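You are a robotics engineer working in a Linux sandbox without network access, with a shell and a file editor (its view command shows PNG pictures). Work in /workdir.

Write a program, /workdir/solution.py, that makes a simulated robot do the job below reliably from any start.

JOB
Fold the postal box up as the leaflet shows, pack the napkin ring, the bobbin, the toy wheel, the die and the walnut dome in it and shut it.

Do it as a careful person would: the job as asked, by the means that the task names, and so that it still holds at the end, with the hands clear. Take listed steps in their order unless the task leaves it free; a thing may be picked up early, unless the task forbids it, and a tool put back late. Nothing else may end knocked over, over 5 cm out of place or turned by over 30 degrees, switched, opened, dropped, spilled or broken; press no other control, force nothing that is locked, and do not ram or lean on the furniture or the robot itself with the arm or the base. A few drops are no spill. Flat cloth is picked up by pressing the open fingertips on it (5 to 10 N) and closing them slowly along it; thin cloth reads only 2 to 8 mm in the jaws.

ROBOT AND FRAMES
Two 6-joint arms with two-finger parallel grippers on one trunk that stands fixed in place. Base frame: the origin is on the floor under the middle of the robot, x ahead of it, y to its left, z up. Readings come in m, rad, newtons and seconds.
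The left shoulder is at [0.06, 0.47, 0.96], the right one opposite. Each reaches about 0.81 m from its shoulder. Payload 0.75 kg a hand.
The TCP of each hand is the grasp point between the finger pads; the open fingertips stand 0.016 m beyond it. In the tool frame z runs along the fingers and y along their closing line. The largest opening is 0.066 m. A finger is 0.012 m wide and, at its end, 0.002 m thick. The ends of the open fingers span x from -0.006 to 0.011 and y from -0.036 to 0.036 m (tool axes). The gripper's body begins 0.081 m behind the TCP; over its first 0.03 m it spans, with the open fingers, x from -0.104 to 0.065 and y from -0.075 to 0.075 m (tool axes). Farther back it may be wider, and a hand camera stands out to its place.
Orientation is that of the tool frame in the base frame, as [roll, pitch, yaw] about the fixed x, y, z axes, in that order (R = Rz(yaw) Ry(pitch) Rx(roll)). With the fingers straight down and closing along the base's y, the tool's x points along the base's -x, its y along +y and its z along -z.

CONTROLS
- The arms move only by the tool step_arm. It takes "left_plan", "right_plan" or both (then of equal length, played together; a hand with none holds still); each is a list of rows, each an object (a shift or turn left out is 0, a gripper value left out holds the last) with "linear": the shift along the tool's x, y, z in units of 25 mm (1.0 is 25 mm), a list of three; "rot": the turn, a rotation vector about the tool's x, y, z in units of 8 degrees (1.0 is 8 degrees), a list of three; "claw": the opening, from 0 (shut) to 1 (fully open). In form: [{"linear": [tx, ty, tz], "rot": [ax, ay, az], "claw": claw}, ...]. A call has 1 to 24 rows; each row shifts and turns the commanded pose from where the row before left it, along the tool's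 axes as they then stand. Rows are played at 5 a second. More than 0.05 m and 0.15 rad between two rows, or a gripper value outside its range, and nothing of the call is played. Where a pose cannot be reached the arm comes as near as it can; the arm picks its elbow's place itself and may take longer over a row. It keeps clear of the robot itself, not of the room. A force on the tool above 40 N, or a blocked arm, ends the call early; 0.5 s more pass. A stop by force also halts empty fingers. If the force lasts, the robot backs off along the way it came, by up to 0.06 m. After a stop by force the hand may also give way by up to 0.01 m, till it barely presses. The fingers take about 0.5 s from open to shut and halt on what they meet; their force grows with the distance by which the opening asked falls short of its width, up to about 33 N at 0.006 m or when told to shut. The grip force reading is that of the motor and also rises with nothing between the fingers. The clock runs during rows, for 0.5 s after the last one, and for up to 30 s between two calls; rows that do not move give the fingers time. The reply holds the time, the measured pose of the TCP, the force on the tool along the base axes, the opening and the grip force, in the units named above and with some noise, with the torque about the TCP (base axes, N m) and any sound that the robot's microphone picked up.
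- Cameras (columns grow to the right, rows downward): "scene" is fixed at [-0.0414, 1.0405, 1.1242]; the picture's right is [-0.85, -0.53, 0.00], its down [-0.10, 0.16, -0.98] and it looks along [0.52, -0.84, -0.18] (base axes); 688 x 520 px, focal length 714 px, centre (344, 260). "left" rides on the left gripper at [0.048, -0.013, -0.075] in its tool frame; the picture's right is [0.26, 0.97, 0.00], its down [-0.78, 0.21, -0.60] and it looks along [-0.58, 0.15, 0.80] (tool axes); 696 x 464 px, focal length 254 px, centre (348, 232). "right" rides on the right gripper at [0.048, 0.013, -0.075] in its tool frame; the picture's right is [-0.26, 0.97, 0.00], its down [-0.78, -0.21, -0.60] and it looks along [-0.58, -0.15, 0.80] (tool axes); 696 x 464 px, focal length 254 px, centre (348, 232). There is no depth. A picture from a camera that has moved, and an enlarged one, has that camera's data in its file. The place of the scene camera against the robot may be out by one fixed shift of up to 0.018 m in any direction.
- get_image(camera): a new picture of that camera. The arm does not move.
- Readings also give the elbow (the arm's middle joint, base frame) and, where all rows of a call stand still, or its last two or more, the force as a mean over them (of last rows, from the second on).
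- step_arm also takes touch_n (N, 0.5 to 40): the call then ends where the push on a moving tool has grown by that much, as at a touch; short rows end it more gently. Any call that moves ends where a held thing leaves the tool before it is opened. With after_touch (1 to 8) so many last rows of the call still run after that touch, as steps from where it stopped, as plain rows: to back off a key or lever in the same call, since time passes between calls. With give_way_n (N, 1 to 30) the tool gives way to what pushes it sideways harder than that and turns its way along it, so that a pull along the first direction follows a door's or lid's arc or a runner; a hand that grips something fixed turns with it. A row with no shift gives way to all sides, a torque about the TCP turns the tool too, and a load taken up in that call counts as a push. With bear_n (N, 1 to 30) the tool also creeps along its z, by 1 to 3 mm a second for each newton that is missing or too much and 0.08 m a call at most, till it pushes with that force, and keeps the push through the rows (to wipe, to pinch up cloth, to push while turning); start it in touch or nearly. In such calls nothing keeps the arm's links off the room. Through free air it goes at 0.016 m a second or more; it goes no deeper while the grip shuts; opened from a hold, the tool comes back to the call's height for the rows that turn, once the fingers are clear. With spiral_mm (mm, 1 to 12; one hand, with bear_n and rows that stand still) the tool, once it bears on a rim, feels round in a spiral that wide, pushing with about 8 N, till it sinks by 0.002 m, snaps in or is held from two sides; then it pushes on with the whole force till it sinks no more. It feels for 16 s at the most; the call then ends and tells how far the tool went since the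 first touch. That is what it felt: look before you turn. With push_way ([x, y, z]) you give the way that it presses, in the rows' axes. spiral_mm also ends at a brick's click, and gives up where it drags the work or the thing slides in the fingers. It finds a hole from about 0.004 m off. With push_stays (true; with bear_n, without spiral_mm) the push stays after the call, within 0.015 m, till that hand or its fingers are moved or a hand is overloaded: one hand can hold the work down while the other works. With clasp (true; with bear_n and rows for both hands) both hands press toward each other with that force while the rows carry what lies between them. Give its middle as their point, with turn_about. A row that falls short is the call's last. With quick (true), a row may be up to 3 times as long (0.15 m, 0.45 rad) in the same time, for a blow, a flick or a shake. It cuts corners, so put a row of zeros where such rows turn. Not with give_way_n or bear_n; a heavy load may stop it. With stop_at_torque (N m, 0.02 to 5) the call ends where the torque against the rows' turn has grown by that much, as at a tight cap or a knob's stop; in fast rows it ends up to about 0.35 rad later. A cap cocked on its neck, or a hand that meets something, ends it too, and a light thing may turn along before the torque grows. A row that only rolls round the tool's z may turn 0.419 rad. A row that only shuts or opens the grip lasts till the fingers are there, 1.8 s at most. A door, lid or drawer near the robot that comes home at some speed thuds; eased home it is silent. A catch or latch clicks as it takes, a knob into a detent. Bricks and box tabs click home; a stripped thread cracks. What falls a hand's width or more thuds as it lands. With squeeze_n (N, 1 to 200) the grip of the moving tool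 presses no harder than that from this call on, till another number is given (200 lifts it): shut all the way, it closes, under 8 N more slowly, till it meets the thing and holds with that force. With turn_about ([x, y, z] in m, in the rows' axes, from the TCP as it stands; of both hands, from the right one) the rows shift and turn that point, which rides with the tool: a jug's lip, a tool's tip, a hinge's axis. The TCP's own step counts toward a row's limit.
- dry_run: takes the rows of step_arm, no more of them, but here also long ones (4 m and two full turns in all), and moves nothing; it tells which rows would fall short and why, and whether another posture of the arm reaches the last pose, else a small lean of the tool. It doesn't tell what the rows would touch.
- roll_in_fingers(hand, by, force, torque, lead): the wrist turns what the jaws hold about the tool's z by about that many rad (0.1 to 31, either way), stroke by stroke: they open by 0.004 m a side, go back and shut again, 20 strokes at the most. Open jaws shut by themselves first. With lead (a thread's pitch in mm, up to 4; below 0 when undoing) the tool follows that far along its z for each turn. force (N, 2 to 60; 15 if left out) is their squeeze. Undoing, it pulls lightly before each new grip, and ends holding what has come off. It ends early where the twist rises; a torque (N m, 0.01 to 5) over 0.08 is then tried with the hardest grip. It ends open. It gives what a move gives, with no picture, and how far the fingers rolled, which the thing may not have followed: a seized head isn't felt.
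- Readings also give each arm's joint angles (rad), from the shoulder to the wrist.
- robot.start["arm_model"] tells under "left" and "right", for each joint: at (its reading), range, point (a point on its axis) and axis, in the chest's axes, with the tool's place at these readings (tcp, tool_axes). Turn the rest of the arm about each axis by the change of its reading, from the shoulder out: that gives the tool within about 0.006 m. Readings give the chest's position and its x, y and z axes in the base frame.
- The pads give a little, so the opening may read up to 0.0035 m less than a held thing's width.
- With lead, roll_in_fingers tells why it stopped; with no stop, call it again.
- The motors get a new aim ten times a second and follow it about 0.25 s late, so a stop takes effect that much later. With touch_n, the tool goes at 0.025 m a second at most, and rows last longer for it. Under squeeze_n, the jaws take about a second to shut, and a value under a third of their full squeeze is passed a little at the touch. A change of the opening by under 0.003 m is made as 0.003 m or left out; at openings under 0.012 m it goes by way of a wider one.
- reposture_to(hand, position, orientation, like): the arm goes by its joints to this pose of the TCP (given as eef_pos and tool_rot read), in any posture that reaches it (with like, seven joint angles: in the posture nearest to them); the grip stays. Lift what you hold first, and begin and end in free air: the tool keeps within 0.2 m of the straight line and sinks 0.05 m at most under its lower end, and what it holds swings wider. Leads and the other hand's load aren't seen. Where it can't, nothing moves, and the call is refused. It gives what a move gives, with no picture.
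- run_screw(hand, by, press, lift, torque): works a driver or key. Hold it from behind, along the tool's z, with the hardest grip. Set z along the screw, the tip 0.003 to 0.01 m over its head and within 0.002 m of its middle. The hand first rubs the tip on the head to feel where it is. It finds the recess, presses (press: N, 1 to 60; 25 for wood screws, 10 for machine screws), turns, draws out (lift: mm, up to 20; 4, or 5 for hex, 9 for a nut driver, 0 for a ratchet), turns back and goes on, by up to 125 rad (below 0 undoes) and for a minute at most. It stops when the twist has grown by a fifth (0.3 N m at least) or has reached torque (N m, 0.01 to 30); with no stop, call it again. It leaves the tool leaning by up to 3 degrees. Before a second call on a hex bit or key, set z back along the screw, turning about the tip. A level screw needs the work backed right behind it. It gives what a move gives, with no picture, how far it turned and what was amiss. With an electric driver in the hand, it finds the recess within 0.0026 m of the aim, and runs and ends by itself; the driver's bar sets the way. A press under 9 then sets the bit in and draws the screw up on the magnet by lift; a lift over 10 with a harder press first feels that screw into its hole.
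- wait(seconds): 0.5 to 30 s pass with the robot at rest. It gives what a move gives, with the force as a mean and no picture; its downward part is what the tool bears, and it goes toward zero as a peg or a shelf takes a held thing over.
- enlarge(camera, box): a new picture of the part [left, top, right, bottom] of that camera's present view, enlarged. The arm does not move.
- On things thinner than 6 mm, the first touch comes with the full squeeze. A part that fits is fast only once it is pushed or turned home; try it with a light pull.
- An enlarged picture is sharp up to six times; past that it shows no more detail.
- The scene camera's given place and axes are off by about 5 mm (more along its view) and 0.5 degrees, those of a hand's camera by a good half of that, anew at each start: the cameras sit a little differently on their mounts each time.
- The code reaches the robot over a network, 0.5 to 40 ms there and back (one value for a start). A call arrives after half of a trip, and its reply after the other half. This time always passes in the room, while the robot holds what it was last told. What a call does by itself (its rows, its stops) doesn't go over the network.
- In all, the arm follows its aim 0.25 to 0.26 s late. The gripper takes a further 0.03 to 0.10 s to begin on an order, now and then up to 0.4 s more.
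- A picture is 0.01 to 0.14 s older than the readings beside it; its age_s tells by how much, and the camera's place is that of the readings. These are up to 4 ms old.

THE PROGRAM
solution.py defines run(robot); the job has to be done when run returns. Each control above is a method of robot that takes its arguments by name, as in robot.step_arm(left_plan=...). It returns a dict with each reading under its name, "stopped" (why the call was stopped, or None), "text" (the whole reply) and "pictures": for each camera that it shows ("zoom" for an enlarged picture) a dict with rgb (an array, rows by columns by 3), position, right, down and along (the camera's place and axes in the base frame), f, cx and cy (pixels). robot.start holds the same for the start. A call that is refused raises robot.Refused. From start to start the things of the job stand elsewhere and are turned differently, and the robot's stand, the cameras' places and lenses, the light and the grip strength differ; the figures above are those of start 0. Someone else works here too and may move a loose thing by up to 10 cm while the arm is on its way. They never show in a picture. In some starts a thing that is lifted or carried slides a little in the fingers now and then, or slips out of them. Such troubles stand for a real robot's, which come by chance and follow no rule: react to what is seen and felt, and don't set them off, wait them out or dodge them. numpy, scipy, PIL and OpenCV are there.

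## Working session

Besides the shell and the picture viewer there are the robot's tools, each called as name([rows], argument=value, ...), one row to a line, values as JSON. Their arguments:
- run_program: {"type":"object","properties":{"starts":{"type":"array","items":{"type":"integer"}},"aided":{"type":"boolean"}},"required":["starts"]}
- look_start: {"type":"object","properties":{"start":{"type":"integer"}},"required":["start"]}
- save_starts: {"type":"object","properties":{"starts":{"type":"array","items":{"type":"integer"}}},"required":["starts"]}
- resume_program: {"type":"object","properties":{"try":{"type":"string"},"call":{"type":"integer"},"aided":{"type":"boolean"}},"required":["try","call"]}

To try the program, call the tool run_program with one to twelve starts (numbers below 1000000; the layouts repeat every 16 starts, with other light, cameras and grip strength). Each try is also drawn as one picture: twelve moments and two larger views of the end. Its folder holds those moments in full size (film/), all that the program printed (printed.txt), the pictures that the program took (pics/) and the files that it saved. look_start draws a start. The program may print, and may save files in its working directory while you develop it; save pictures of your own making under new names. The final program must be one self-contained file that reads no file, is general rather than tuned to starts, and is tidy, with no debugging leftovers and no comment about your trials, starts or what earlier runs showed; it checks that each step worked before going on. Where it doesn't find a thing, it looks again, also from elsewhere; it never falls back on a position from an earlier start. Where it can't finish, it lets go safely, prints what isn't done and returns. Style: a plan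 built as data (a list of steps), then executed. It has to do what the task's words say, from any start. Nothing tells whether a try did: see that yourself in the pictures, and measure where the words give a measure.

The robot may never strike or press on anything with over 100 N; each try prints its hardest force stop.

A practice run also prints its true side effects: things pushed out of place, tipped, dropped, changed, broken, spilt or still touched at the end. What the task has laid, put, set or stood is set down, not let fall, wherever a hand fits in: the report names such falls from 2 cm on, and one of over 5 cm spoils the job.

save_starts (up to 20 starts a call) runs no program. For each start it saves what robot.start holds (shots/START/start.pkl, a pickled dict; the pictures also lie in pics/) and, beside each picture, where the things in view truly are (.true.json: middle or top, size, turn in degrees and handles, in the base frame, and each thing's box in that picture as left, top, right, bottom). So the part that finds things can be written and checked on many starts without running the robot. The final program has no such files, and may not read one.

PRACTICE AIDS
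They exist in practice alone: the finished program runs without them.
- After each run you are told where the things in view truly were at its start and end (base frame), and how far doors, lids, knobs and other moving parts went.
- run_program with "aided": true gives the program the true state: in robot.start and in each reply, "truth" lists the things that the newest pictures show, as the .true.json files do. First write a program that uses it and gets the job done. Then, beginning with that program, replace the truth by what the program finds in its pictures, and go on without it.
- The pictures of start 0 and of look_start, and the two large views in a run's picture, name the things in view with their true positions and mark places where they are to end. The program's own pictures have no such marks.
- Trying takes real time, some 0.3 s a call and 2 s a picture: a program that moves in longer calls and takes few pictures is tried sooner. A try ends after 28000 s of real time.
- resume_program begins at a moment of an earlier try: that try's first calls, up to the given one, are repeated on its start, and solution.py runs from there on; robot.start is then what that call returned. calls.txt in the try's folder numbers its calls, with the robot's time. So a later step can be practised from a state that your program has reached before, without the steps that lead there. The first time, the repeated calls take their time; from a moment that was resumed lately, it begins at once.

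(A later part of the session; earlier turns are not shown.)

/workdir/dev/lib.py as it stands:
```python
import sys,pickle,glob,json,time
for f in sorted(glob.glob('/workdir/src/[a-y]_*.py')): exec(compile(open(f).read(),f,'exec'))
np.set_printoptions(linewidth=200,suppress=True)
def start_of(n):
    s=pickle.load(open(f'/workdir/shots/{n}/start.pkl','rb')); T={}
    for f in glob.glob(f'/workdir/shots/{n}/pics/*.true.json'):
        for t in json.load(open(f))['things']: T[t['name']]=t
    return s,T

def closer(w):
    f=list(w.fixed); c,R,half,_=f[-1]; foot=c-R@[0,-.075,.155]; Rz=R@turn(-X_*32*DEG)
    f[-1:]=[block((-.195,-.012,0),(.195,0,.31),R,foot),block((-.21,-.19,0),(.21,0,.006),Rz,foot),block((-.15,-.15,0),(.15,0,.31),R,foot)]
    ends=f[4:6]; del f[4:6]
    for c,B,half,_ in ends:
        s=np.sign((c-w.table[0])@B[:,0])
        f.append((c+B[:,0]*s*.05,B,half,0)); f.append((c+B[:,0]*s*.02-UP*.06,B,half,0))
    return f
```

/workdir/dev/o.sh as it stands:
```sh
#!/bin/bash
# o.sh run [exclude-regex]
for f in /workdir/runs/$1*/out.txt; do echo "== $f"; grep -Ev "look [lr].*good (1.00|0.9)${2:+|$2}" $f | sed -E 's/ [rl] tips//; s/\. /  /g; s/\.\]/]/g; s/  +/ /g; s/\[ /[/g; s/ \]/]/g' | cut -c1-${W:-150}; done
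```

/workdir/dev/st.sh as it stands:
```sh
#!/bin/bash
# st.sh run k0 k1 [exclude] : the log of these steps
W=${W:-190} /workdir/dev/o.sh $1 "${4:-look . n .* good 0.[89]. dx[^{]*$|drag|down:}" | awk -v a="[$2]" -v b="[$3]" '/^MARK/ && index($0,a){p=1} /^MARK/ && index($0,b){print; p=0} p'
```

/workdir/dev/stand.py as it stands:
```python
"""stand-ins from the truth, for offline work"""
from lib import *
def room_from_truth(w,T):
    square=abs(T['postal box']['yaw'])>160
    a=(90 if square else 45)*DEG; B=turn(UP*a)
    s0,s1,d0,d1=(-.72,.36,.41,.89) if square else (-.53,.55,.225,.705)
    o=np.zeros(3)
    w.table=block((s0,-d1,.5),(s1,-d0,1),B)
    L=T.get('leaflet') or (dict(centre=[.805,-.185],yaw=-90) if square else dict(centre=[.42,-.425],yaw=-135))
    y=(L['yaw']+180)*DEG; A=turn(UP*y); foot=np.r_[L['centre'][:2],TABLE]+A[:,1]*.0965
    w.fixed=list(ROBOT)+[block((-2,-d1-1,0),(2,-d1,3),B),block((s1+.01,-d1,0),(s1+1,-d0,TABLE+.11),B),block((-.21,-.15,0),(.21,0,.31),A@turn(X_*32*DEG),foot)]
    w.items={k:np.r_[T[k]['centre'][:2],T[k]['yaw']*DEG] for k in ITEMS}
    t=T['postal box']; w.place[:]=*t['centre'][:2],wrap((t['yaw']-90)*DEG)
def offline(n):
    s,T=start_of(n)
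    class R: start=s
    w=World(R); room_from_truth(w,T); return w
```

```bash
cd /workdir; bash dev/st.sh 120_start78 13 15 'zzzz' | cut -c1-240 | head -60; cat dev/rig.py | head -120
```

```text
MARK 819 1592s 1271s [13] bend the front wall to 13 degrees
 route from [0.044 0.481] 100 -> here left cost 0.03 score 1.18 {'most': 120} (1, -9)
 830 pin: [-59.6 -3.2 3.6] [-59.6 0.9 3.5] lag [-0.4 1 0.5] F [4 -7 22] w 4.1/4.0 sq 0
 834 wedged: [135.6 -0.3 25.1] [99.8 -0.5 22] lag [-0.5 0.4 0.2] F [4 2 2] w 35.9/36.0 sq 0
 836 grip: [134.8 -0.8 22.3] [132.9 -0.8 22.1] lag [0.9 0.8 -1.1] F [-7 -4 -0] w 1.9/0.0 sq 33
 837 led (50, 120): [108.9 -0.5 58.9] [107.2 -0.5 57.9] lag [-0.3 0.4 -1.4] F [9 5 -1] w 1.9/0.0 sq 33
 838 led (21, np.float64(116.63959839602084)): [123.2 1 36.8] [121.5 1 35.9] lag [1.5 -1 1.3] F [-8 -4 -2] w 1.9/0.0 sq 33
 T 844 {box: (0.476, 0.038, 100.0, 0)}
MARK 844 1638s 1296s [14] lock the front wall
 route from [0.041 0.478] 100 -> [-0.003 0.489] 99 left cost 0.10 score 0.84 {'tilt': -45} (1, -9)
 T 850 {front wall: 20}
 850 look: no fit
 856 drag: [-8.5 22.8 2.1] [-9 -33.1 2] lag [-1.5 1.4 0.7] F [11 4 15] w 55.9/56.0 sq 0
 T 859 {front wall: 19, box: (0.49, -0.006, 100.0, 0)}
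 route from [-0.003 0.491] 100 -> here left cost 0.10 score 0.84 {'tilt': -45} (1, -9)
 865 look: no fit
 871 pin: [-1.9 0.6 2.9] [2.2 0.6 2.9] lag [-0.2 -0.5 0.4] F [-11 11 21] w 4.1/4.0 sq 0
 875 wedged: [119.6 -22.6 2.8] [72.9 -22.5 49.4] lag [0.2 0.5 -1.1] F [4 3 2] w 65.9/66.0 sq 0
 876 sweep 40: [106.4 -20.9 17.6] [59.9 -20.9 64.3] lag [2.6 -1.1 1.2] F [2 -2 -8] w 65.9/66.0 sq 1
 877 sweep 68: [97.8 -20.7 24.4] [50.9 -20.4 70.7] lag [1 -1.4 2.4] F [5 -0 -6] w 65.9/66.0 sq 1
 878 sweep 83: [88.7 -20.5 30.4] [42.3 -20.2 77.2] lag [2.7 -1.6 -1.8] F [7 2 -1] w 65.9/66.0 sq 1
 879 sweep 87: [88.5 -20.6 30.4] [42.1 -20.3 77.2] lag [1 -1.5 -1.7] F [10 5 2] w 65.9/66.0 sq 0
 879 upright: [88.5 -20.6 30.4] [42.1 -20.3 77.2] lag [1 -1.5 -1.7] F [10 5 2] w 65.9/66.0 sq 0
 880 roll 72: [87.3 -21.1 30.2] [55.3 -20.8 61.9] lag [2 -1 -1.6] F [2 -2 2] w 45.1/44.6 sq 1
 881 roll 78: [87.9 -19.7 28.3] [55.4 -19.6 56.3] lag [1.1 -2.3 0.6] F [5 2 1] w 42.9/43.5 sq 1
 882 roll 91: [87.3 -20 29.1] [53.2 -20 50.9] lag [1.7 -2.1 -0.3] F [8 5 -0] w 40.5/40.7 sq 2
 883 roll 104: [87.3 -21.3 29.3] [52.9 -21.2 44.4] lag [1.9 -0.8 -0.6] F [5 5 2] w 37.5/37.6 sq 0
 884 roll 116: [89.1 -21.5 24.1] [56.4 -21.7 37] lag [-0 -0.4 0.8] F [4 3 5] w 35.1/35.6 sq 2
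 885 roll 128: [89.7 -21.7 19.5] [59.7 -21.9 31] lag [-0.9 -0.2 1.3] F [4 3 4] w 32.1/32.8 sq 0
 886 roll 140: [90.4 -21.8 14.9] [62.8 -21.9 25.8] lag [-0.9 -0.1 1.8] F [-4 -1 5] w 29.7/29.2 sq 2
 888 roll 152: [93.2 -24.8 15.9] [68.4 -25 21.5] lag [-3.7 3 -0.5] F [4 5 6] w 25.4/24.9 sq 4
 STOP 889 stopped in row 3 (left hand): the held thing left the tool; the commanded pose is now the measured one
 891 roll 168: [93.3 -27.3 14.5] [74.7 -27.3 13.9] lag [-3.7 5.3 -0.7] F [-1 -2 10] w 18.6/17.7 sq 6
 892 squeezed: [89.7 -27.2 14.3] [78.6 -27.2 13.9] lag [-3.8 5.2 -0.6] F [3 1 8] w 11.1/3.0 sq 22
 T 895 {inner wall: 121, front wall: 91, wall top: 59, right front ear: 90, left side: 88, right side: 88, box: (0.499, -0.003, 99.0, 0)}
 901 pin: [83 62.8 48.4] [83 62 49.1] lag [0.1 -0.4 1.9] F [2 -1 26] w 1.1/4.0 sq 0
 902 eased: [90.6 -17.7 12.8] [76.3 -18 12.4] lag [-2.9 4.2 0.9] F [1 1 2] w 14.3/14.0 sq 0
 903 more: [82.4 62.9 47.5] [82.4 62 48.2] lag [0.6 -0.3 2.6] F [-3 1 28] w 1.1/4.0 sq 0
 904 squeezed: [88.2 -17.5 12.4] [79.8 -17.7 12.1] lag [-3.4 4 1.3] F [4 2 2] w 8.4/3.0 sq 25
 SOUND 905 heard: click, click
 905 eased: [91.6 -16.4 10.6] [77.4 -16.7 10.1] lag [-3.8 3 3.2] F [4 3 1] w 14.3/14.0 sq 0
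 CLIP 907 row 3 (row 3: the arm would meet the other arm; short by 0.007 m and 0.017 rad)
Trying to lock the front wall: the right arm could not go on.
Trying to lock the front wall: the right arm has no free way.
Trying to lock the front wall: the right arm has no free way.
Trying to lock the front wall: the right arm has no free way.
Trying to lock the front wall: the right arm has no free way.
Trying to lock the front wall: the right arm has no free way.
Trying to lock the front wall: the right arm has no free way.
Trying to lock the front wall: the right arm has no free way.
Traceback (most recent call last):
 File "/workdir/dev/rig.py", line 111, in go
 OPT['step']=k; OPT['level']=levels.get(k,1); mark(w,k,plan[k].what); carry_out(w,P,plan[k:])
 ~~~~~~~~~^^^^^^^^^^^^^^
 File "/workdir/src/m_run.py", line 53, in carry_out
 raise Failed(f"could not {step.what}")
lib.Failed: could not lock the front wall
from lib import *
import lib, traceback
from stand import room_from_truth
class Counted:
    """counts the robot's calls so that a try can be resumed at a mark"""
    def __init__(s,robot,n=0): s.r=robot; s.n=n; s.start=robot.start; s.Refused=robot.Refused; s.truth={}; s.clock=0
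    def __getattr__(s,k):
        if k.startswith('_'): raise AttributeError(k)
        def call(**o):
            s.n+=1; r=getattr(s.r,k)(**o); s.clock=r.get('clock',s.clock)
            if r.get('pictures'): s.truth={t['name']:t for t in r.get('truth',[])}; TRUE.update(s.truth)
            for l in r['text'].split('\n'):
                if re.search('(?i)sound|microphone|click|thud|crack',l): print('   SOUND',s.n,l[:100])
            if k=='step_arm' and 'w' in OPT:
                h='left' if 'left_plan' in o else 'right'; a=OPT['w'].arms[h]
                LOG.append(dict(n=s.n,h=h,aim=inverse(h,*a.command),goal=a.goal.copy(),sense=a.sense.copy(),bias=a.bias.copy(),trim=a.trim.copy(),boost=a.boost,rows=len(o[h+'_plan']),r={k:v for k,v in r.items() if k.startswith(h) or k in('stopped','clock')},by=sys._getframe(3).f_code.co_name))
            for key in r:
                if 'out of reach' in key: print('   CLIP',s.n,r[key][:100])
            if r.get('stopped'): print('   STOP',s.n,r['stopped'][:120])
            return r
        return call
LOG=[]; LAST={}; SHOTS=[]; TRUE={}; OPT=dict(level=1,sync=True,scene=False)
def tell(w):
    d={k[11:]:round(t['now']) for k,t in w.robot.truth.items() if 'now' in t}
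    for k,t in w.robot.truth.items():
        if k=='postal box': d['box']=(*t['centre'][:2],(t['yaw']-90)%360,t['tilt'])
        if k in ITEMS: d[k]=(*t['centre'],t['tilt'])
    def differs(a,b): return a!=b if np.isscalar(a) or np.isscalar(b) else (np.abs(np.subtract(a,b))>([.0025,.0025,1.5 if a[2]>1 else .002,1.5])).any()
    ch={k:v for k,v in d.items() if differs(LAST.get(k,0),v)}; LAST.update(ch)
    if ch: print('   T',w.robot.n,str(ch).replace("'",''))
_picture=World.picture
def picture(w,hand):
    pic=_picture(w,hand); n=w.robot.n
    cv2.imwrite(f'p{n:04d}.png',pic['rgb'][...,::-1])
    if hand=='scene': tell(w); return pic
    a=w.arms[hand]
    SHOTS.append(dict(n=n,hand=hand,pic={k:v for k,v in pic.items() if k!='rgb'},cam=w.camera(hand),x=w.x.copy(),P=w.P.copy(),angles=dict(w.angles),q=a.q.copy(),width=a.width,mount=a.mount,travel=a.travel,truth=dict(TRUE),shown=list(w.robot.truth),tag=sys._getframe(1).f_code.co_name,step=OPT.get('step'),items=pickle.loads(pickle.dumps((w.items,w.packed)))))
    tell(w); return pic
World.picture=picture
def true_angles(w): return {**w.angles,**{k[11:]:t['now']*DEG for k,t in TRUE.items() if 'now' in t and k[11:] in PANELS}}
def true_place(): t=TRUE['postal box']; return np.r_[t['centre'][:2],wrap((t['yaw']-90)*DEG)]
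def scene_shot(w):
    pic=OPT['scenepic']; c,R=stated_camera(pic); t,B=box_frame(w.place)
    px,d=project(pic,c,R,t+B@(-.04,0,.06)); h=pic['f']*.17/d
    box=[int(max(0,px[0]-h*1.3)),int(max(0,px[1]-h)),int(min(688,px[0]+h*1.3)),int(min(520,px[1]+h))]
    z=w.robot.enlarge(camera='scene',box=box)['pictures']['zoom']; cv2.imwrite(f's{w.robot.n:04d}.png',z['rgb'][...,::-1]); tell(w)
def note(w,arm,tag,level=1):
    if w is None: print('     ',tag,arm.force.round()); return
    t=[(w.point_in_box(arm.tip(f))/MM).round(1) for f in (1,-1)]; g=arm.pose(arm.goal); p=arm.pose()
    B=box_frame(w.place)[1]
    print(f'  {w.robot.n} {tag}: {arm.hand[0]} tips {t[0]} {t[1]} lag {((g[0]-p[0])@B/MM).round(1)} F {(arm.force@B).round()} w {arm.width/MM:.1f}/{arm.opening/MM:.1f} sq {arm.squeeze:.0f}'.replace('  ',' ').replace('  ',' '))
    if level>1 and OPT['level']>1:
        if OPT['scene']: scene_shot(w)
        else: w.picture(arm.hand)
def report(w,route):
    B=w.table[1]; f=lambda pl:f'{(pl[:2]@B[:2,:2]*[1,-1]).round(3)} {pl[2]/DEG:.0f}'
    pl,ways,ch,_,c=route[0]; way=ways[ch[0]]; way.hand=HANDS[ch[1]]
    print(f'  route from {f(w.place)} ->',f(pl) if (pl!=w.place).any() else 'here',way.hand,f'cost {way.cost:.2f} score {1.3-c**(1/3):.2f}',{k:v for k,v in way.__dict__.items() if k in('most','flip','tilt','grip','top','figures')},(way.jaws.flip,way.jaws.lean) if hasattr(way,'jaws') else '')
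def seen(w,hand,fit,free):
    if SHOTS: SHOTS[-1]['free']=list(free)
    if fit is None: print(f'  {w.robot.n} look: no fit'); return
    ta=true_angles(w); x=w.x+fit['gain']@fit['x'][:6]; e=x[36:]-true_place() if TRUE else np.zeros(3)
    print(f"  {w.robot.n} look {hand[0]} n {fit['count']} good {fit['good']:.2f}{'' if fit['sound'] else ' UNSOUND'} dx {(fit['x'][:3]/MM).round(1)} err {(e[:2]/MM).round(1)} {wrap(e[2])/DEG:.1f}",{k:(round(fit['angles'][k]/DEG),round(ta[k]/DEG) if 'postal box '+k in w.robot.truth else None) for k in free} or '')
def measure(w,hand,free,doubt,searches):
    view=View(w.picture(hand)); print(f'  doubt {doubt:.1f}',end=''); return w.match(hand,view,free,searches=searches)
def note_room(found,angle,before,behind,ends,score,at,heading): print(f'  room angle {angle/DEG:.1f} before {before:.3f} behind {behind:.3f} ends {np.round(ends,2)} leaflet {score:.2f} {at.round(3)} {heading/DEG:.0f}')
def item_error(w,name,at): return ((at[:2]-TRUE[name]['centre'][:2]-(w.place-true_place())[:2])/MM).round(1) if name in TRUE else ''
def note_items(w,fits): print('  items',' '.join(f'{k[:3]} {c:.1f} {s:.2f} {item_error(w,k,at)}' for k,(c,s,at) in fits.items()))
def note_spot(w,name,score,at,costs):
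    if SHOTS: SHOTS[-1]['name']=name
    print(f'  {w.robot.n} spot {name} {score:.2f} moved {((at-w.items[name])[:2]/MM).round(1)} err {item_error(w,name,at)}',{k[:3]:round(float(v),1) for k,v in costs.items()})
def note_packed(w,gone):
    print(f'  {w.robot.n} packed', list(w.packed), 'GONE' if gone else '', list(gone))
lib.note_packed=note_packed
_stock=take_stock
def counted_stock(w,step):
    OPT['fails']=OPT.get('fails',0)+1
    if OPT['fails']>OPT.get('maxfails',2): raise SystemExit
    _stock(w,step)
def note_trouble(w,e):
    if not isinstance(e,(Failed,w.robot.Refused)): print('BUG'); traceback.print_exc(file=sys.stdout,limit=-3,chain=False)
lib.note_trouble=note_trouble; lib.take_stock=counted_stock; lib.note_room=note_room; lib.note_items=note_items; lib.note_spot=note_spot
lib.note=note; lib.report=report; lib.seen=seen; lib.measure=measure
def state(w,k):
    d={k:v for k,v in w.__dict__.items() if k not in('robot','arms')}
    return pickle.dumps((d,{h:{k:v for k,v in a.__dict__.items() if k not in('robot','errors','view','other')} for h,a in w.arms.items()},LAST,TRUE,k))
def mark(w,k,extra=''):
    open(f'mark{w.robot.n}.pkl','wb').write(state(w,k)); print('MARK',w.robot.n,f'{w.robot.clock:.0f}s {time.time()-OPT["t0"]:.0f}s  [{k}]',extra); done()
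def begin(robot,run=None,call=0,**opt):
    sys.stdout=open('out.txt','w',buffering=1); OPT.update(opt,t0=time.time())
    w=World(Counted(robot,call)); k=0; OPT['w']=w
    if run:
        d,arms,last,true,k=pickle.load(open(glob.glob(f'/workdir/runs/{run}*/mark{call}.pkl')[0],'rb'))
        w.x[:]=d.pop('x'); w.__dict__.update(d); LAST.update(last); TRUE.update(true)
        for h,a in w.arms.items():
            a.__dict__.update(arms[h])
            if 'doubt' not in arms[h]: a.bias=np.zeros(6); a.doubt[:6,:6]*=2
        pics=pickle.load(open(glob.glob(f'/workdir/runs/{run}*/pics.pkl')[0],'rb')); w.close=w.close or closer(w)
    else: pics=robot.start['pictures']; TRUE.update({t['name']:t for t in robot.start.get('truth',[])})
    pickle.dump(pics,open('pics.pkl','wb')); OPT['scenepic']=pics['scene']
    for h,a in w.arms.items(): a.view=View(pics[h]); a.view.hidden=grown(finger_mask(a.view,a,OPEN),12)
    return w,k
def truth_survey(w):
    pics=w.robot.start['pictures']
    for h,a in w.arms.items(): a.mount,g=fit_mount(pics[h],h,a.width); print(h,g)
    room_from_truth(w,TRUE); w.disturbed(.005,.02); w.rest('left'); w.inspect('right'); w.rest('right'); w.inspect('left')
def go(w,k0,k1=99,levels={},plan=None):
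    plan=plan or make_plan(); P=Planner(w)
    try:
        for k in range(k0,min(k1,len(plan))):
            OPT['step']=k; OPT['level']=levels.get(k,1); mark(w,k,plan[k].what); carry_out(w,P,plan[k:])
        mark(w,k+1,'end')
    except (Exception,SystemExit): traceback.print_exc(file=sys.stdout,limit=-3,chain=False)
    finally: done()
def whole(robot,k1=99,levels={},**opt):
    w,k=begin(robot,**opt)
    try: survey(w)
    except Exception: traceback.print_exc(file=sys.stdout); return done()
    go(w,0,k1,levels)
    for h in HANDS:
```

View /workdir/runs/120_start78/film.png

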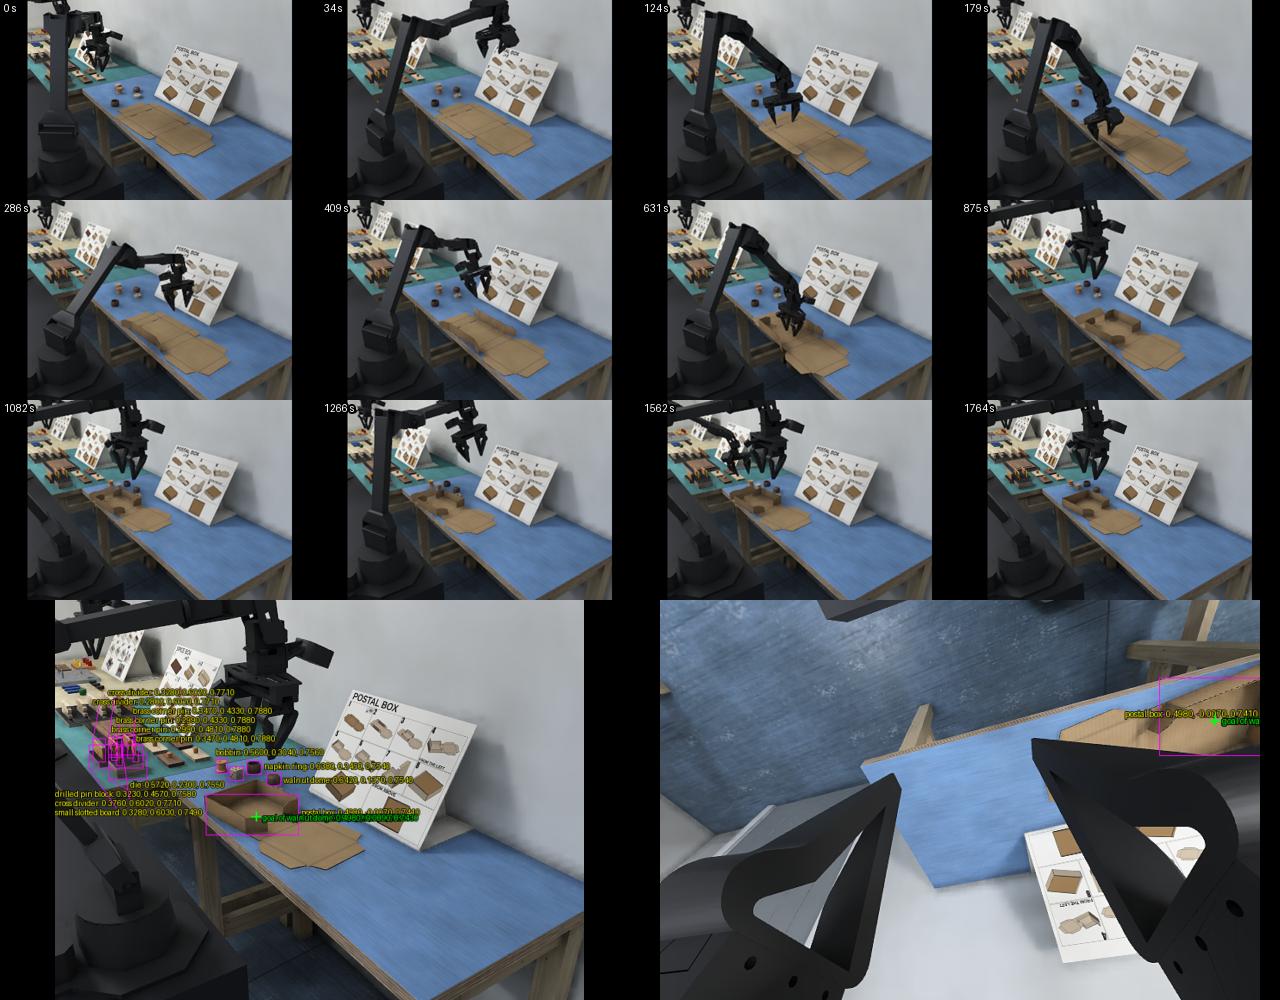

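```bash
cd /workdir; python dev/lg.py 120_start78 900 920 | cut -c1-230; tail -12 runs/120_start78/calls.txt | cut -c1-200; grep -n "class Lock" -A110 src/j_two.py | sed -n 50,112p; grep -n "def unpin" -A16 src/j_two.py; grep -n "def lifted" -A8 src/*.py
```

```text
900 r press 1 q [ 1.16  1.04  0.88 -0.75  0.97 -0.15] miss [ 1 -3  2 -3  3  1] aim-q [ 0 43 28 44  4  8] s [-1  0  0 -1 -1  1] b [0 0 2] F [ 3  3 23]
901 r press 1 q [ 1.16  1.04  0.88 -0.75  0.97 -0.15] miss [ 1 -3  2 -5  3  1] aim-q [ 0 54 32 48  6  9] s [-1  0  0 -1 -1  1] b [0 0 2] F [ 1  2 26]
902 l click 2 q [ 0.75  1.02  0.88 -0.09  1.16  0.95] miss [10  1 -7 -4 14 12] aim-q [ 1  2 -4  0  8  6] s [ 1  1  0  0 -1  1] b [0 0 0] F [-2  2  1]
903 r press 1 q [ 1.15  1.04  0.88 -0.74  0.97 -0.16] miss [  2  -3   2 -11   2   6] aim-q [ 2 60 32 44  7 15] s [-1  0  0 -1 -1  1] b [0 0 2] F [-1 -3 28]
904 l click 2 q [ 0.75  1.02  0.87 -0.09  1.17  0.95] miss [10 -1 -4 -2  9 12] aim-q [ 1  0 -1  2  3  6] s [ 1  1  0  0 -1  1] b [0 0 0] F [-5  5  2]
905 l click 2 q [ 0.75  1.03  0.87 -0.09  1.17  0.96] miss [10 -6 -2 -6  4 10] aim-q [ 1 -5  1 -2 -2  4] s [ 1  1  0  0 -1  1] b [0 0 0] F [-1  0  2]
906 l click 2 q [ 0.75  1.03  0.87 -0.09  1.17  0.96] miss [10 -6 -2 -6  4 10] aim-q [ 1 -5  1 -2 -2  4] s [ 1  1  0  0 -1  1] b [0 0 0] F [-1  1  1]
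907 r move 11 q [ 1.15  1.03  0.89 -0.74  0.99 -0.18] miss [ 174 -335  471  -92    2  273] aim-q [ 176 -380  473  -94    7  276] s [ 1 -1  1 -1  1  1] b [0 0 1] F [ 0  0 -2]
908 l move 2 q [ 0.75  1.02  0.88 -0.09  1.17  0.96] miss [ 0 -1 -6 -1  5  0] aim-q [ -2 -44  -4   2   4  -2] s [-1 -1  1  1  0 -1] b [0 0 0] F [ 6 -6 -2]
909 l let_go 2 q [ 0.75  1.02  0.88 -0.09  1.17  0.96] miss [  0   2 -11  -1   7   0] aim-q [ -2 -41  -9   2   6  -2] s [-1 -1  1  1  0 -1] b [0 0 0] F [ 7 -6 -3]
910 l move 9 q [ 0.76  0.9   0.84 -0.08  1.33  0.94] miss [ -1  14 -21  -4  17  -1] aim-q [  1 -34 -32  -1  21  -3] s [ 1 -1 -1  1  1 -1] b [0 0 0] F [ 1  0 -2]
911 r move 3 q [ 1.15  1.02  0.87 -0.73  1.   -0.19] miss [ -1  -8  23  -5 -11   9] aim-q [  1 -57  21  -3  -7   7] s [ 1 -1  0  1  1 -1] b [0 0 1] F [-1 -1 -3]
912 r let_go 2 q [ 1.15  1.02  0.87 -0.73  1.   -0.19] miss [ -1  -8  24  -5 -11   9] aim-q [  1 -57  22  -3  -7   7] s [ 1 -1  0  1  1 -1] b [0 0 1] F [ 1  0 -2]
913 r move 9 q [ 1.18  0.88  0.89 -0.68  1.11 -0.26] miss [ 3 -7 23 -4 -3  2] aim-q [  5 -55  13  -2   1   0] s [ 1 -1 -1  1  1 -1] b [0 0 1] F [ 0  0 -2]
906 1741.2 s step_arm
907 1742.3 s step_arm
908 1743.3 s step_arm
909 1744.2 s step_arm
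910 1746.5 s step_arm
911 1747.6 s step_arm
912 1748.5 s step_arm
913 1750.8 s step_arm
914 1756.6 s step_arm
915 1757.7 s step_arm
916 1762.1 s step_arm
917 1764.0 s step_arm
300-        inwards = -box_frame(world.place)[1] @ jaws.out
301-        self.raise_wall(world, arm, way, inwards)
302-        start, arm.clicked = bend(world.angles, "inner wall"), False
303-        for a in (min(start, 80) - 8, 78, 91, 104, 116, 128, 140, 152, 168):
304-            if a == 152:                                        # by now the inner wall hooks over the ears
305-                unpin(world, holder)
306-            force = inwards * np.interp(a, (start, 140, 152), (7, 3, 0)) - UP * np.interp(a, (start, start + 20), (0, 5))
307-            arm.trace([world.to_base(self.hooked(jaws, way.tilt, a))], -jaws.flip * (a < 135), force, squeeze_n=200)
308-            note(world, arm, f"roll {a:.0f}", 1 + (a > 100))
309-            if np.linalg.norm(arm.pose(arm.goal)[0] - arm.pose()[0]) > 16 * MM:
310-                raise Failed("the inner wall does not go over")
311-        arm.grip(3 * MM)
312-        note(world, arm, "squeezed", 2)
313-        world.angles = {**self.result(world.angles), "wall top": 58 * DEG, "inner wall": 119 * DEG}
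314-        world.place[:2] += (inwards * (2.5 - jaws.tip(world, arm, 1)[0]) * MM)[:2]
315-        world.disturbed(2 * MM, DEG)
316-        self.click(world, arm, presser)
317-        self.clicked, (p, R) = arm.clicked, arm.pose()
318-        arm.move([(p + UP * 0.085, R)], step=12 * MM)
319-        if not self.clicked:
320-            world.angles = bent({**world.angles, "front wall": 48 * DEG}, "inner wall", 92)
321-        world.disturbed(8 * MM, 3 * DEG)
322-        world.rest(holder.hand)
323-        if self.clicked:
324-            world.angles = self.result(world.angles)
325-        world.inspect(arm.hand, FRONT * (not self.clicked))
326-
327-    def raise_wall(self, world, arm, way, inwards):
328-        jaws, start = way.jaws, bend(world.angles, "front wall")
329-        wedge(world, arm, self.approach(jaws, world.angles, way.tilt))
330-        for arc in ((8, 16, 24, 32, 40), (48, 55, 62, 68), (74, 79, 83), (86, 87)):
331-            force, arc = 7 * (inwards * sin(arc[-1]) + UP * cos(arc[-1])), [a for a in arc if a > start - 15]
332-            if arc:
333-                arm.trace([world.to_base(self.swept(jaws, way.tilt, a)) for a in arc], jaws.flip, force, most=5)
334-                note(world, arm, f"sweep {arc[-1]:.0f}")
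335-        out, up = jaws.tip(world, arm, 1)
336-        note(world, arm, "upright", 2)
337-        if out > 14 or up > 40:
338-            raise Failed("the front wall does not come up")
339-
340-    @staticmethod
341-    def click(world, arm, presser):
342-        """Press on the wall's top with the other hand; the tabs drop into their slots as the squeeze eases."""
343-        if arm.clicked:
344-            return arm.grip(26 * MM)
345-        with suppress(Failed):
346-            pin(world, presser, 29)
347-            spot = world.to_base(presser.pose(1))
348-            for force in (31, 32, 34, 35, 36, 36):
349-                arm.grip(14 * MM)
350-                note(world, arm, "eased", 2)
351-                if not arm.clicked:
352-                    arm.other.bear(spot, force, shares=(1,))
353-                    note(world, arm.other, "more", 2)
354-                if arm.clicked:
355-                    break
356-                arm.grip(3 * MM)
357-                note(world, arm, "squeezed", 2)
358-                if arm.width > 10.3 * MM:                       # the tabs drag on the floor
359-                    arm.other.bear(spot, 3, shares=(1,))
360-                    arm.other.bear(spot, force)
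361-                    note(world, arm, "freed", 2)
47:def unpin(world, way):
48-    """Lift the pinning hand and draw it away from the other."""
49-    arm = world.arms[way.hand]
50-    p, R = arm.pose(arm.goal)
51-    away = unit(unit((p - arm.other.pose()[0]) * [1, 1, 0]) + 0.5 * unit((shoulder(arm.hand) - p) * [1, 1, 0]))
52-    back = box_frame(world.place)[1] @ (way.p[0] - way.p[1])
53-    for far in (1, 0.5, 0):
54-        poses = [(p + step, R) for step in (UP * 0.012, back + away * 0.02 * far, back + UP * 0.015 + away * 0.07 * far)]
55-        ps = np.array([at for at, _ in poses])
56-        if joint_margin(arm.joints_for(ps, R)) > 0 and distance(placed(BODY, ps[1:], R), world.fixed).min() > 0.018:
57-            break
58-    arm.move(poses, step=20 * MM)
59-
60-
61-class Ear:
62-    """Take an ear by its faces and swing it in about its upright crease, then pinch it against the side wall."""
63-
src/e_space.py:91:def lifted(q, lift):
src/e_space.py-92-    """A posture changed by as much of a lift as keeps the wrist clear of the waist's axis."""
src/e_space.py-93-    for share in (1, 0.75, 0.5, 0.25, 0):
src/e_space.py-94-        _, upper, elbow, *_ = higher = q + share * lift
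src/e_space.py-95-        if 0.06 * np.cos(upper) + 0.3 * (np.sin(upper) + np.sin(upper + elbow)) > 0.15:
src/e_space.py-96-            break
src/e_space.py-97-    return higher
src/e_space.py-98-
src/e_space.py-99-
```

```bash
cd /workdir; cat src/d_arm.py
```

```text
# ---------------------------------------------------------------- the arms

JOINTS = [0, 1, 3, 4, 5, 6]     # the six real joints among the seven readings
STIFFNESS = np.array([140, 265, 250, 55, 170, 24])              # N m / rad
DRAG = np.array([2, 20, 6, 2.5, 3.5, 2.5]) * 1e-3               # lag of a joint that moves on, rad
PRESSED_DRAG = np.array([2, 10, 5, 3, 5, 3]) * 1e-3             # the same while a press takes the arm's weight
PRESSED_BIAS = np.array([0, 16, -6, 0, 0, 0]) * 1e-3
SLACK = np.array([1.2, 5, 6, 3.5, 4, 4]) * 1e-3                 # how much the lag differs from place to place
OPEN = 0.066                    # largest opening
TIP = np.array([2.75, 0, 16]) * MM                              # between the fingertips, tool frame


def shoulder(hand):
    return np.array([0.06, 0.47 if hand == "left" else -0.47, 0.96])


def forward(hand, q):
    """TCP, tool axes and Jacobian at these joint angles."""
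    s = -1 if hand == "left" else 1
    p, R, points, spin = shoulder(hand), np.eye(3), [], []
    links = ((0, 0, 0), (0.06, 0, 0.3), (0, 0, 0.3), (0, 0, 0), (0, 0, 0), (0, 0, 0.2))
    for angle, axis, link in zip(q, (s * UP, Y_, Y_, s * UP, Y_, s * UP), links):
        points.append(p)
        spin.append(R @ axis)
        R = R @ turn(axis * angle)
        p = p + R @ link
    return p, R, np.vstack([np.cross(spin, p - np.array(points)).T, np.array(spin).T])


def inverse(hand, p, R):
    """Joint angles (elbow up, wrist bent down) for tool poses; NaN where they are out of reach."""
    s = -1 if hand == "left" else 1
    w = p - 0.2 * R[..., 2] - shoulder(hand)
    r = np.hypot(w[..., 0], w[..., 1])
    far, upper, bend = np.hypot(r, w[..., 2]), np.hypot(0.06, 0.3), np.arctan2(0.06, 0.3)
    with np.errstate(invalid="ignore"):
        lift = np.arctan2(r, w[..., 2]) - np.arccos((upper ** 2 + far ** 2 - 0.09) / (2 * upper * far)) - bend
        elbow = np.pi - np.arccos((upper ** 2 + 0.09 - far ** 2) / (0.6 * upper)) + bend
    waist = np.arctan2(w[..., 1], w[..., 0])
    cw, sw, ce, se = np.cos(waist), np.sin(waist), np.cos(lift + elbow), np.sin(lift + elbow)
    forearm = np.stack([np.stack(row, -1) for row in (
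        (cw * ce, sw * ce, -se), (-sw, cw, 0 * cw), (cw * se, sw * se, ce))], -2)
    M = forearm @ R
    return np.stack([s * waist, lift, elbow, s * np.arctan2(M[..., 1, 2], M[..., 0, 2]),
                     np.arccos(np.clip(M[..., 2, 2], -1, 1)), s * np.arctan2(M[..., 2, 1], -M[..., 2, 0])], -1)


def sag(q):
    """The lag that the arm's own weight causes."""
    return np.array([0, -8 - 22 * np.sin(q[1] + 0.2), -5, 0, 0, 0]) * 1e-3


def force_of(J, lag):
    """The force that a lag of the three big joints stands for."""
    return np.linalg.solve(J[:3, :3].T, (STIFFNESS * lag)[:3])


class Arm:
    """One arm: its readings, its calibration, and moves that allow for its joints' friction."""

    def __init__(self, robot, hand, errors):
        self.robot, self.hand = robot, hand
        self.errors = errors    # joint offsets, tool shift, base shift, and what is left over near here
        self.clicked = False
        self.read(robot.start)
        self.doubt = np.diag(np.r_[np.zeros(6), SLACK ** 2])    # covariance of the command's shift and turn, and the bias
        self.guess_command(sag(self.q) / 2)
        self.goal = self.q.copy()
        self.opening = OPEN
        self.sense = np.zeros(6)                                # the way that each joint last moved
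        self.bias = np.zeros(6)                                 # lag that is left in free air near here
        self.trim = np.zeros(6)                                 # lag that is left under a press
        self.boost = 0.0                                        # force that a press has fallen short by
        self.lead = np.zeros(6)                                 # how far the last aim lay beyond the goal
        self.travel = 0.0
        self.eased = 0                                          # how often a pinning press was too hard and was eased
        self.mount = nominal_mount(hand)
        self.load = None                                        # the name and the width of what it carries, and its way
        self.other = None                                       # the other arm
        self.view = None                                        # a view with the open fingers in it

    def read(self, reply):
        h = self.hand
        R = Rotation.from_euler("xyz", reply[h + "_tool_rot"]).as_matrix()
        self.q = inverse(h, np.array(reply[h + "_eef_pos"]), R)
        joints = np.array(reply[h + "_joint angles"])[JOINTS]
        if not np.abs(self.q - joints).max() < 0.02:
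            self.q = joints
        self.force = np.array(reply.get(h + "_mean force", reply[h + "_force"]))
        self.torque = np.array(reply[h + "_wrist_torque"])
        self.width = reply[h + "_grip_width"]
        self.squeeze = reply[h + "_finger_force"]
        self.clicked |= bool(re.search("heard:.*click", reply["text"]))

    def guess_command(self, lead):
        """Rows count from the robot's commanded pose, which is not told. It lies about so far beyond the joints."""
        self.command = forward(self.hand, self.q + lead)[:2]
        self.doubt[:6] = self.doubt[:, :6] = 0
        self.doubt[:6, :6] = np.diag([4 * MM] * 3 + [0.015] * 3) ** 2

    def forget(self, share):
        """The bias holds less well, the farther the arm goes."""
        keep = np.r_[np.ones(6), np.full(6, np.exp(-share))]
        self.bias = self.bias * keep[6:]
        self.doubt = self.doubt * np.outer(keep, keep) + np.diag(np.r_[SLACK, SLACK] ** 2 * (1 - keep ** 2))

    def pose(self, q=None):
        """Best estimate of the true TCP and tool axes."""
        e = self.errors
        p, R, _ = forward(self.hand, (self.q if q is None else q) + e[:6])
        return p + R @ e[6:9] + e[9:12] + e[12:15], turn(e[15:18]) @ R

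    def tip(self, finger=0):
        """Where a fingertip (1 or -1 along the tool's y), or the point between them, is."""
        p, R = self.pose()
        return p + R @ (TIP + Y_ * finger * self.width / 2)

    def joints_for(self, p, R):
        e = self.errors
        R = turn(-e[15:18]) @ R
        return inverse(self.hand, p - R @ e[6:9] - e[9:12] - e[12:15], R) - e[:6]

    def rows(self, q, opening, force=0.0, finger=0, shove=np.zeros(3)):
        """Rows that lead on to these joint angles, with what friction and a press on a fingertip ask for."""
        change = q - self.goal
        self.sense = np.clip(self.sense + change / 0.002, -1, 1)
        self.travel += np.abs(change).max()
        self.forget(np.abs(change).max())
        self.goal = q
        _, R, J = forward(self.hand, q)
        lever = R @ (TIP + Y_ * finger * self.width / 2)
        aim = q + sag(q) + self.bias + self.trim + DRAG * self.sense
        if force:
            load = -J.T @ np.r_[UP, cross(lever, UP)] / STIFFNESS
            aim += min(force / 14, 1) * PRESSED_BIAS + (PRESSED_DRAG - DRAG) * self.sense
            aim += load * force + load * (self.boost + force_of(J, self.trim)[2]) * [1, 1, 1, 0, 0, 0]
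        aim += J.T @ np.r_[shove, cross(lever, shove)] / STIFFNESS
        self.lead = aim - q
        return self.rows_to(*forward(self.hand, aim)[:2], opening)

    def rows_to(self, p, R, opening):
        (p0, R0), rows = self.command, []
        shift, spin = p - p0, turn_of(R0.T @ R)
        n = int(max(np.linalg.norm(shift) / 0.049, np.linalg.norm(spin) / 0.145)) + 1
        for k in range(n):
            rows.append({"linear": (R0.T @ shift / n / 0.025).tolist(), "rot": (spin / n / (8 * DEG)).tolist()})
            if opening != self.opening:
                rows[-1]["claw"] = float(np.clip((self.opening + (opening - self.opening) * (k + 1) / n) / OPEN, 0, 1))
            R0 = R0 @ turn(spin / n)
        self.command, self.opening = (p, R), opening
        return rows

    def send(self, rows, **options):
        """Play rows and give the row that they were stopped in, if any. A stop leaves both arms without their aims."""
        reply, other = self.robot.step_arm(**{self.hand + "_plan": rows}, **options), self.other
        self.read(reply)
        other.read(reply)
        stopped, aim = reply["stopped"], other.command
        if stopped:
            self.goal, self.opening = self.q.copy(), self.width
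            for arm in (self, other):
                arm.guess_command(sag(arm.q) / 2)
        elif any("out of reach" in key for key in reply):       # the aim has been cut short too
            short = np.linalg.norm(self.pose(self.goal)[0] - self.pose()[0])
            self.goal = self.q.copy()
            self.guess_command(self.lead)
            if short > 0.03:
                raise Stopped(f"the {self.hand} arm could not go on")
        if self.load and (self.width < self.load[1] - 5 * MM or "left the tool" in (stopped or "")):
            name, self.load = self.load[0], None
            raise Failed(f"the {name} slipped out")
        if not stopped:
            return None
        if "left the tool" not in stopped:
            if f"({other.hand} hand)" not in stopped or other.eased > 2:
                other.goal = other.q.copy()
                raise Stopped(f"a move of the {self.hand} arm was {stopped}")
            other.eased, aim = other.eased + 1, raised(aim, 3 * MM)
        other.send(other.rows_to(*aim, other.opening))
        row = re.search(r"row (\d+)", stopped)
        return int(row[1]) if row else len(rows)

    def play(self, path, **options):
        """Go through a list of aims. Card that leaves the fingers is no reason to stay stopped."""
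        path = list(path)
        while path:
            rows, ends = [], []
            while len(ends) < len(path) and len(rows) < 19:
                rows += self.rows(*path[len(ends)])
                ends.append(len(rows))
            row = self.send(rows, **options)
            del path[:len(ends) if row is None else np.searchsorted(ends, row)]

    def line(self, poses, opening, step, spin):
        """Joint angles and openings along straight lines through poses, each (p, R) or (p, R, opening)."""
        (p0, R0), o0, path = self.pose(self.goal), self.opening, []
        for p, R, *given in poses:
            o = given[0] if given else o0 if opening is None else opening
            w = turn_of(R0.T @ R)
            n = int(max(np.linalg.norm(p - p0) / step, np.linalg.norm(w) / spin)) + 1
            for t in np.arange(1, n + 1) / n:
                q = self.joints_for(p0 + (p - p0) * t, R0 @ turn(w * t))
                if np.isnan(q).any():
                    raise Failed(f"out of the {self.hand} arm's reach")
                path.append((q, o if t == 1 else o0 + (o - o0) * t))
            p0, R0, o0 = p, R, o
        return path

    def learn(self, start):
        """After a move in free air, share the miss out between the bias and the command that is on record."""
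        if np.linalg.norm(self.pose(self.goal)[0] - self.pose()[0]) > 0.028:
            self.goal = self.q.copy()
            self.guess_command(self.lead)
            raise Failed(f"the {self.hand} arm fell short")
        (p, _, J), centre, lever = forward(self.hand, self.q), shoulder(self.hand), np.eye(6)
        lever[:3, 3:] = -skew(p - centre)
        H = np.c_[-np.linalg.lstsq(J, lever, rcond=0.01)[0], np.eye(6)]
        moved = (np.abs(self.q - start) > 0.004) & (np.abs(self.sense) == 1)
        noise = np.array([1.5, 3, 3, 2.5, 2.5, 2.5]) * np.where(moved, 1e-3, 2e-3)
        gain = self.doubt @ H.T @ np.linalg.inv(H @ self.doubt @ H.T + np.diag(noise ** 2))
        shift, spin, bias = np.split(gain @ np.clip(self.goal - self.q, -0.03, 0.03), [3, 6])
        self.command = centre + shift + turn(spin) @ (self.command[0] - centre), turn(spin) @ self.command[1]
        self.doubt = self.doubt - gain @ H @ self.doubt + np.diag([0.1 * MM] * 3 + [3e-4] * 3 + [0] * 6) ** 2
        self.bias = self.bias + bias
        self.forget(0.1)

    def move(self, poses, opening=None, step=6 * MM, spin=3 * DEG, rest=1, free=False, **options):
        """Go along straight lines through true tool poses."""
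        start, path = self.q, self.line(poses, opening, step, spin)
        self.trim, self.boost = np.zeros(6), 0.0
        self.play(path + path[-1:] * rest, **options)
        if free:
            self.learn(start)

    def press(self, poses, force, finger=0, opening=None, step=6 * MM, spin=3 * DEG, shove=np.zeros(3), **options):
        """Go through poses while a fingertip bears down; what is amiss is made up for in the next call."""
        if not self.trim.any():
            self.sense[1:3] = 0
        qs, openings = zip(*self.line(poses, opening, step, spin))
        if openings[-1] != self.opening:                        # the fingers answer a row sooner than the arm
            qs, openings = qs + qs[-1:], (self.opening,) + openings
        self.play([(q, o, force, finger, shove) for q, o in zip(qs, openings)], **options)
        self.adapt(force)

    def trace(self, poses, finger, shove, most=14.0, **options):
        """Go through poses against a load on a fingertip; what the arm is off by is made up for in the next call."""
        path = [(self.joints_for(p, R), opening, 0, finger, shove) for p, R, opening in poses]
        if np.isnan([step[0] for step in path]).any():
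            raise Failed(f"out of the {self.hand} arm's reach")
        self.play(path + path[-1:], **options)
        self.trim = self.trim + 0.5 * (self.goal - self.q)
        self.trim *= min(1, most / np.linalg.norm(force_of(forward(self.hand, self.q)[2], self.trim)))

    def insist(self, pose, finger, shove, within=2 * MM, tries=3):
        """Keep at a pose till the fingertip is there."""
        for _ in range(tries):
            if np.linalg.norm(pose[0] + pose[1] @ (TIP + Y_ * finger * self.width / 2) - self.tip(finger)) < within:
                break
            self.trace([pose], finger, shove)

    def bear(self, pose, force, finger=0, shares=(0.5, 0.85, 1)):
        """Build up a press at one pose. What the resting joints' friction holds back comes once they move."""
        for share in shares:
            self.press([pose], force * share, finger)
            self.boost = min(self.boost, 3)
            if self.force[2] > force - 2:
                break

    def adapt(self, force):
        J, miss = forward(self.hand, self.q)[2], self.goal - self.q
        miss -= np.linalg.lstsq(J, np.eye(6)[2] * (J[2] @ miss), rcond=0.01)[0]
        self.trim = np.clip(self.trim + 0.6 * miss, -0.06, 0.06)
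        self.boost = np.clip(self.boost + 0.6 * (force - self.force[2]), -14, 14)

    def swing(self, postures, opening=None):
        """A move by the joints, in free air."""
        corners = np.array([self.goal, *np.atleast_2d(postures)])
        if np.isnan(corners).any():
            raise Failed(f"out of the {self.hand} arm's reach")
        start, self.trim = self.q, np.zeros(6)
        way = np.r_[0, np.cumsum((np.abs(np.diff(corners, axis=0)) * [1, 1, 1, 0.6, 0.6, 0.6]).max(1) + 1e-9)]
        n = int(way[-1] / 0.07) + 2
        at = way[-1] * (1 - np.cos(np.pi * np.r_[1:n + 1, n] / n)) / 2
        opening = self.opening if opening is None else opening
        self.play([(np.array([np.interp(s, way, joint) for joint in corners.T]), opening) for s in at])
        self.learn(start)

    def settle(self, p, R, within=0.8 * MM, tries=3):
        """Come to rest at a pose in free air."""
        for _ in range(tries):
            self.move([(p, R)], free=True)
            now, axes_now = self.pose()
            if np.linalg.norm(now - p) < within and np.linalg.norm(turn_of(axes_now @ R.T)) < 0.7 * DEG:
                break

    def grip(self, opening, **options):
        for _ in range(2):
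            if self.send([{"linear": [0, 0, 0], "claw": opening / OPEN}, {"linear": [0, 0, 0]}], **options) is None:
                break
        self.opening = opening
```

```bash
cd /workdir; cat dev/dry.py; ls dev; ls runs/120_start78 | grep -v png | head -50; sed -n 120,140p dev/rig.py; grep -n "class Lock" -A22 src/j_two.py; sed -n 361,366p src/j_two.py
```

```text
"""the planner on a layout without the robot: python dev/dry.py start..."""
import sys; sys.path.insert(0,'/workdir/dev')
from stand import *
import lib, traceback
from plot import *
V=int(os.environ.get('V',0)) if (os:=__import__('os')) else 0
EV=[]; SNAP=[]
def sd(w,p): return (np.array(p[:2])@w.table[1][:2,:2]*[1,-1]).round(2)
def snap(w,tag): SNAP.append((tag,w.place.copy(),dict(w.angles),{k:v.copy() for k,v in {**w.items,**w.contents()}.items()}))
def carry(w,name,to,slot=None):
    floor=TABLE+2*HALF*(slot is not None); c=transport(w,name,picks(w,name),to,floor)
    if c is None: raise Failed('no hand can bring '+name)
    at=w.items[name]; w.items[name]=np.r_[to[:2],c[4]]
    w.record(name,w.items[name])
    EV.append(('P' if slot is not None else 'p')+name[0]+f'{c[1][0].upper()}{abs(c[2])}:{c[0]:.1f}'); V and print('   carry',name,sd(w,at),'->',sd(w,to),c[1],c[2],round(c[0],2)); snap(w,'carry '+name); return c[1]
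def slide(self,way,arm,end):
    w=self.world; EV.append(f'D{np.linalg.norm((end-w.place)[:2])*100:.0f}'); V and print('   drag',sd(w,w.place),'->',sd(w,end),round(end[2]/DEG),arm.hand)
    w.place[:]=end+RNG.normal(size=3)*[.005,.005,.025]; snap(w,'drag')
lib.find_items=lambda w,names,*a,**k:(EV.append('F'),V and print('   find',names,getattr(w,'stuck',None)))
lib.check_contents=lambda *a:None
lib.carry=carry; Planner.slide=slide; lib.report=lambda w,r:None; lib.note_packed=lambda *a:None
def run(n):
    global RNG; RNG=np.random.default_rng(n); EV.clear(); SNAP.clear(); t0=time.time()
    w=offline(n); P=Planner(w); plan=make_plan(); snap(w,'start'); low=[]
    try:
        for k,s in enumerate(plan):
            way=P.prepare(plan[k:]); sc=P.scores(s,w.angles,w.place[None],.5)[1][0]; low.append((round(sc,2),k))
            V and print(k,s.what,way.hand,sd(w,w.place),round(w.place[2]/DEG),round(sc,2))
            EV.append(str(k)) if EV[-1:] and not EV[-1].isdigit() else 0
            for t in range(4*isinstance(s,Pack)):
                try: s.do(w,way,P); break
                except Failed as e:
                    if t==3: raise
                    EV.append('X'); P.distrust(s,way); way=P.prepare(plan[k:])
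            w.angles=s.result(w.angles); w.place[:]+=RNG.normal(size=3)*[.002,.002,.01]
    except Failed as e: EV.append('FAILED '+s.what+': '+str(e)); snap(w,'failed')
    print(n,f'{time.time()-t0:.0f}s',' '.join(EV),'low',[(float(a),b) for a,b in sorted(low)[:3]],flush=True)
    import resource; print('  rss',resource.getrusage(0).ru_maxrss//1024)
    return w
def draw(w,name):
    tiles=[]; B=w.table[1][:2,:2]
    def px(p): s,d=(np.atleast_2d(p)[:,:2]@B*[1,-1]).T; c=w.table[0][:2]@B*[1,-1]; return np.c_[190-(s-c[0])*300,100-(d-c[1])*300].round().astype('i4')
    for tag,pl,ang,items in SNAP[:20]:
        im=np.full((230,380,3),255,'u1')
        for c,R,h,_ in [w.table]+w.fixed:
            cv2.polylines(im,[cv2.convexHull(px(c+np.array(list(product((1,-1),repeat=3)))*h@R.T))],True,(150,150,150))
        t,Bb=box_frame(pl)
        for k,(R,at) in panel_frames(ang).items(): cv2.polylines(im,[px((PANELS[k]['poly']@R[:,:2].T+at)@Bb.T+t)],True,(40,100,160))
        for k,at in items.items(): cv2.circle(im,tuple(map(int,px(at)[0])),6,(0,0,200)); cv2.putText(im,k[0],tuple(map(int,px(at)[0]+(-4,4))),0,.35,(0,0,0))
        cv2.putText(im,tag,(3,12),0,.4,(0,0,0)); tiles.append(im)
    tiles+=[tiles[0]*0]*(-len(tiles)%4); cv2.imwrite(name,np.vstack([np.hstack(tiles[i:i+4]) for i in range(0,len(tiles),4)]))
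if __name__=='__main__':
    for n in map(int,sys.argv[1:]): draw(run(n),f'/tmp/dry{n}.png')
__pycache__
at.py
att.py
base.py
build.py
cal1.pkl
cal1.py
cal2.py
cal3.py
card.py
cover.py
dry.py
dryall.sh
ed.py
env1.py
exp.py
fake.py
fing1.py
fl.py
gap.py
geo1.py
geo2.py
geo3.py
hard.py
id.py
id2.py
id3.py
jl.py
jl2.py
lagfit.py
lagkf.py
lg.py
lib.py
mont.py
mount.py
nook.py
o.sh
ov.sh
plot.py
prim.py
prim2.py
prim3.py
prim4.py
prim5.py
prim6.py
prim7.py
prim8.py
pry.py
recal.py
reg.py
reg2.py
rig.py
s.sh
sc2.py
selfcol.py
shots.py
show.sh
sol_whole.py
st.sh
stand.py
tr.sh
true_poses.npy
views.py
vis.py
calls.txt
film
log.pkl
mark105.pkl
mark150.pkl
mark172.pkl
mark195.pkl
mark249.pkl
mark27.pkl
mark313.pkl
mark356.pkl
mark424.pkl
mark446.pkl
mark505.pkl
mark61.pkl
mark819.pkl
mark83.pkl
mark844.pkl
out.txt
pics
pics.pkl
printed.txt
shots.pkl
solution.py
    for h in HANDS:
        with suppress(Failed): w.rest(h)
def done(): pickle.dump(SHOTS,open('shots.pkl','wb')); pickle.dump(LOG,open('log.pkl','wb'))
251:class Lock:
252-    """Sweep the front wall up with the outer fingertip and roll the inner wall over the ears with the inner."""
253-
254-    tries, panels = 6, FRONT
255-    what = "lock the front wall"
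256-    clicked = False
257-
258-    def done(self, world):
259-        return self.clicked or bend(world.angles, "front wall") > 82 and bend(world.angles, "inner wall") > 166
260-
261-    def result(self, angles):
262-        return {**angles, **dict.fromkeys([*FRONT, "right front ear", "left front ear"], 90 * DEG)}
263-
264-    @staticmethod
265-    def approach(jaws, angles, tilt):
266-        corners = front_profile(*(angles[name] / DEG for name in FRONT))[:2]
267-        return wedging(jaws, tilt, 66, corners.mean(0) + (1.5, 0))
268-
269-    @staticmethod
270-    def swept(jaws, tilt, angle):
271-        return jaws.outer(tilt, 66, 28 * cos(angle) + 1.5 * sin(angle), 28 * sin(angle))
272-
273-    @staticmethod
                    note(world, arm, "freed", 2)
        if arm.clicked:
            arm.grip(26 * MM)
        unpin(world, presser)
        arm.grip(26 * MM if arm.clicked else OPEN)
```

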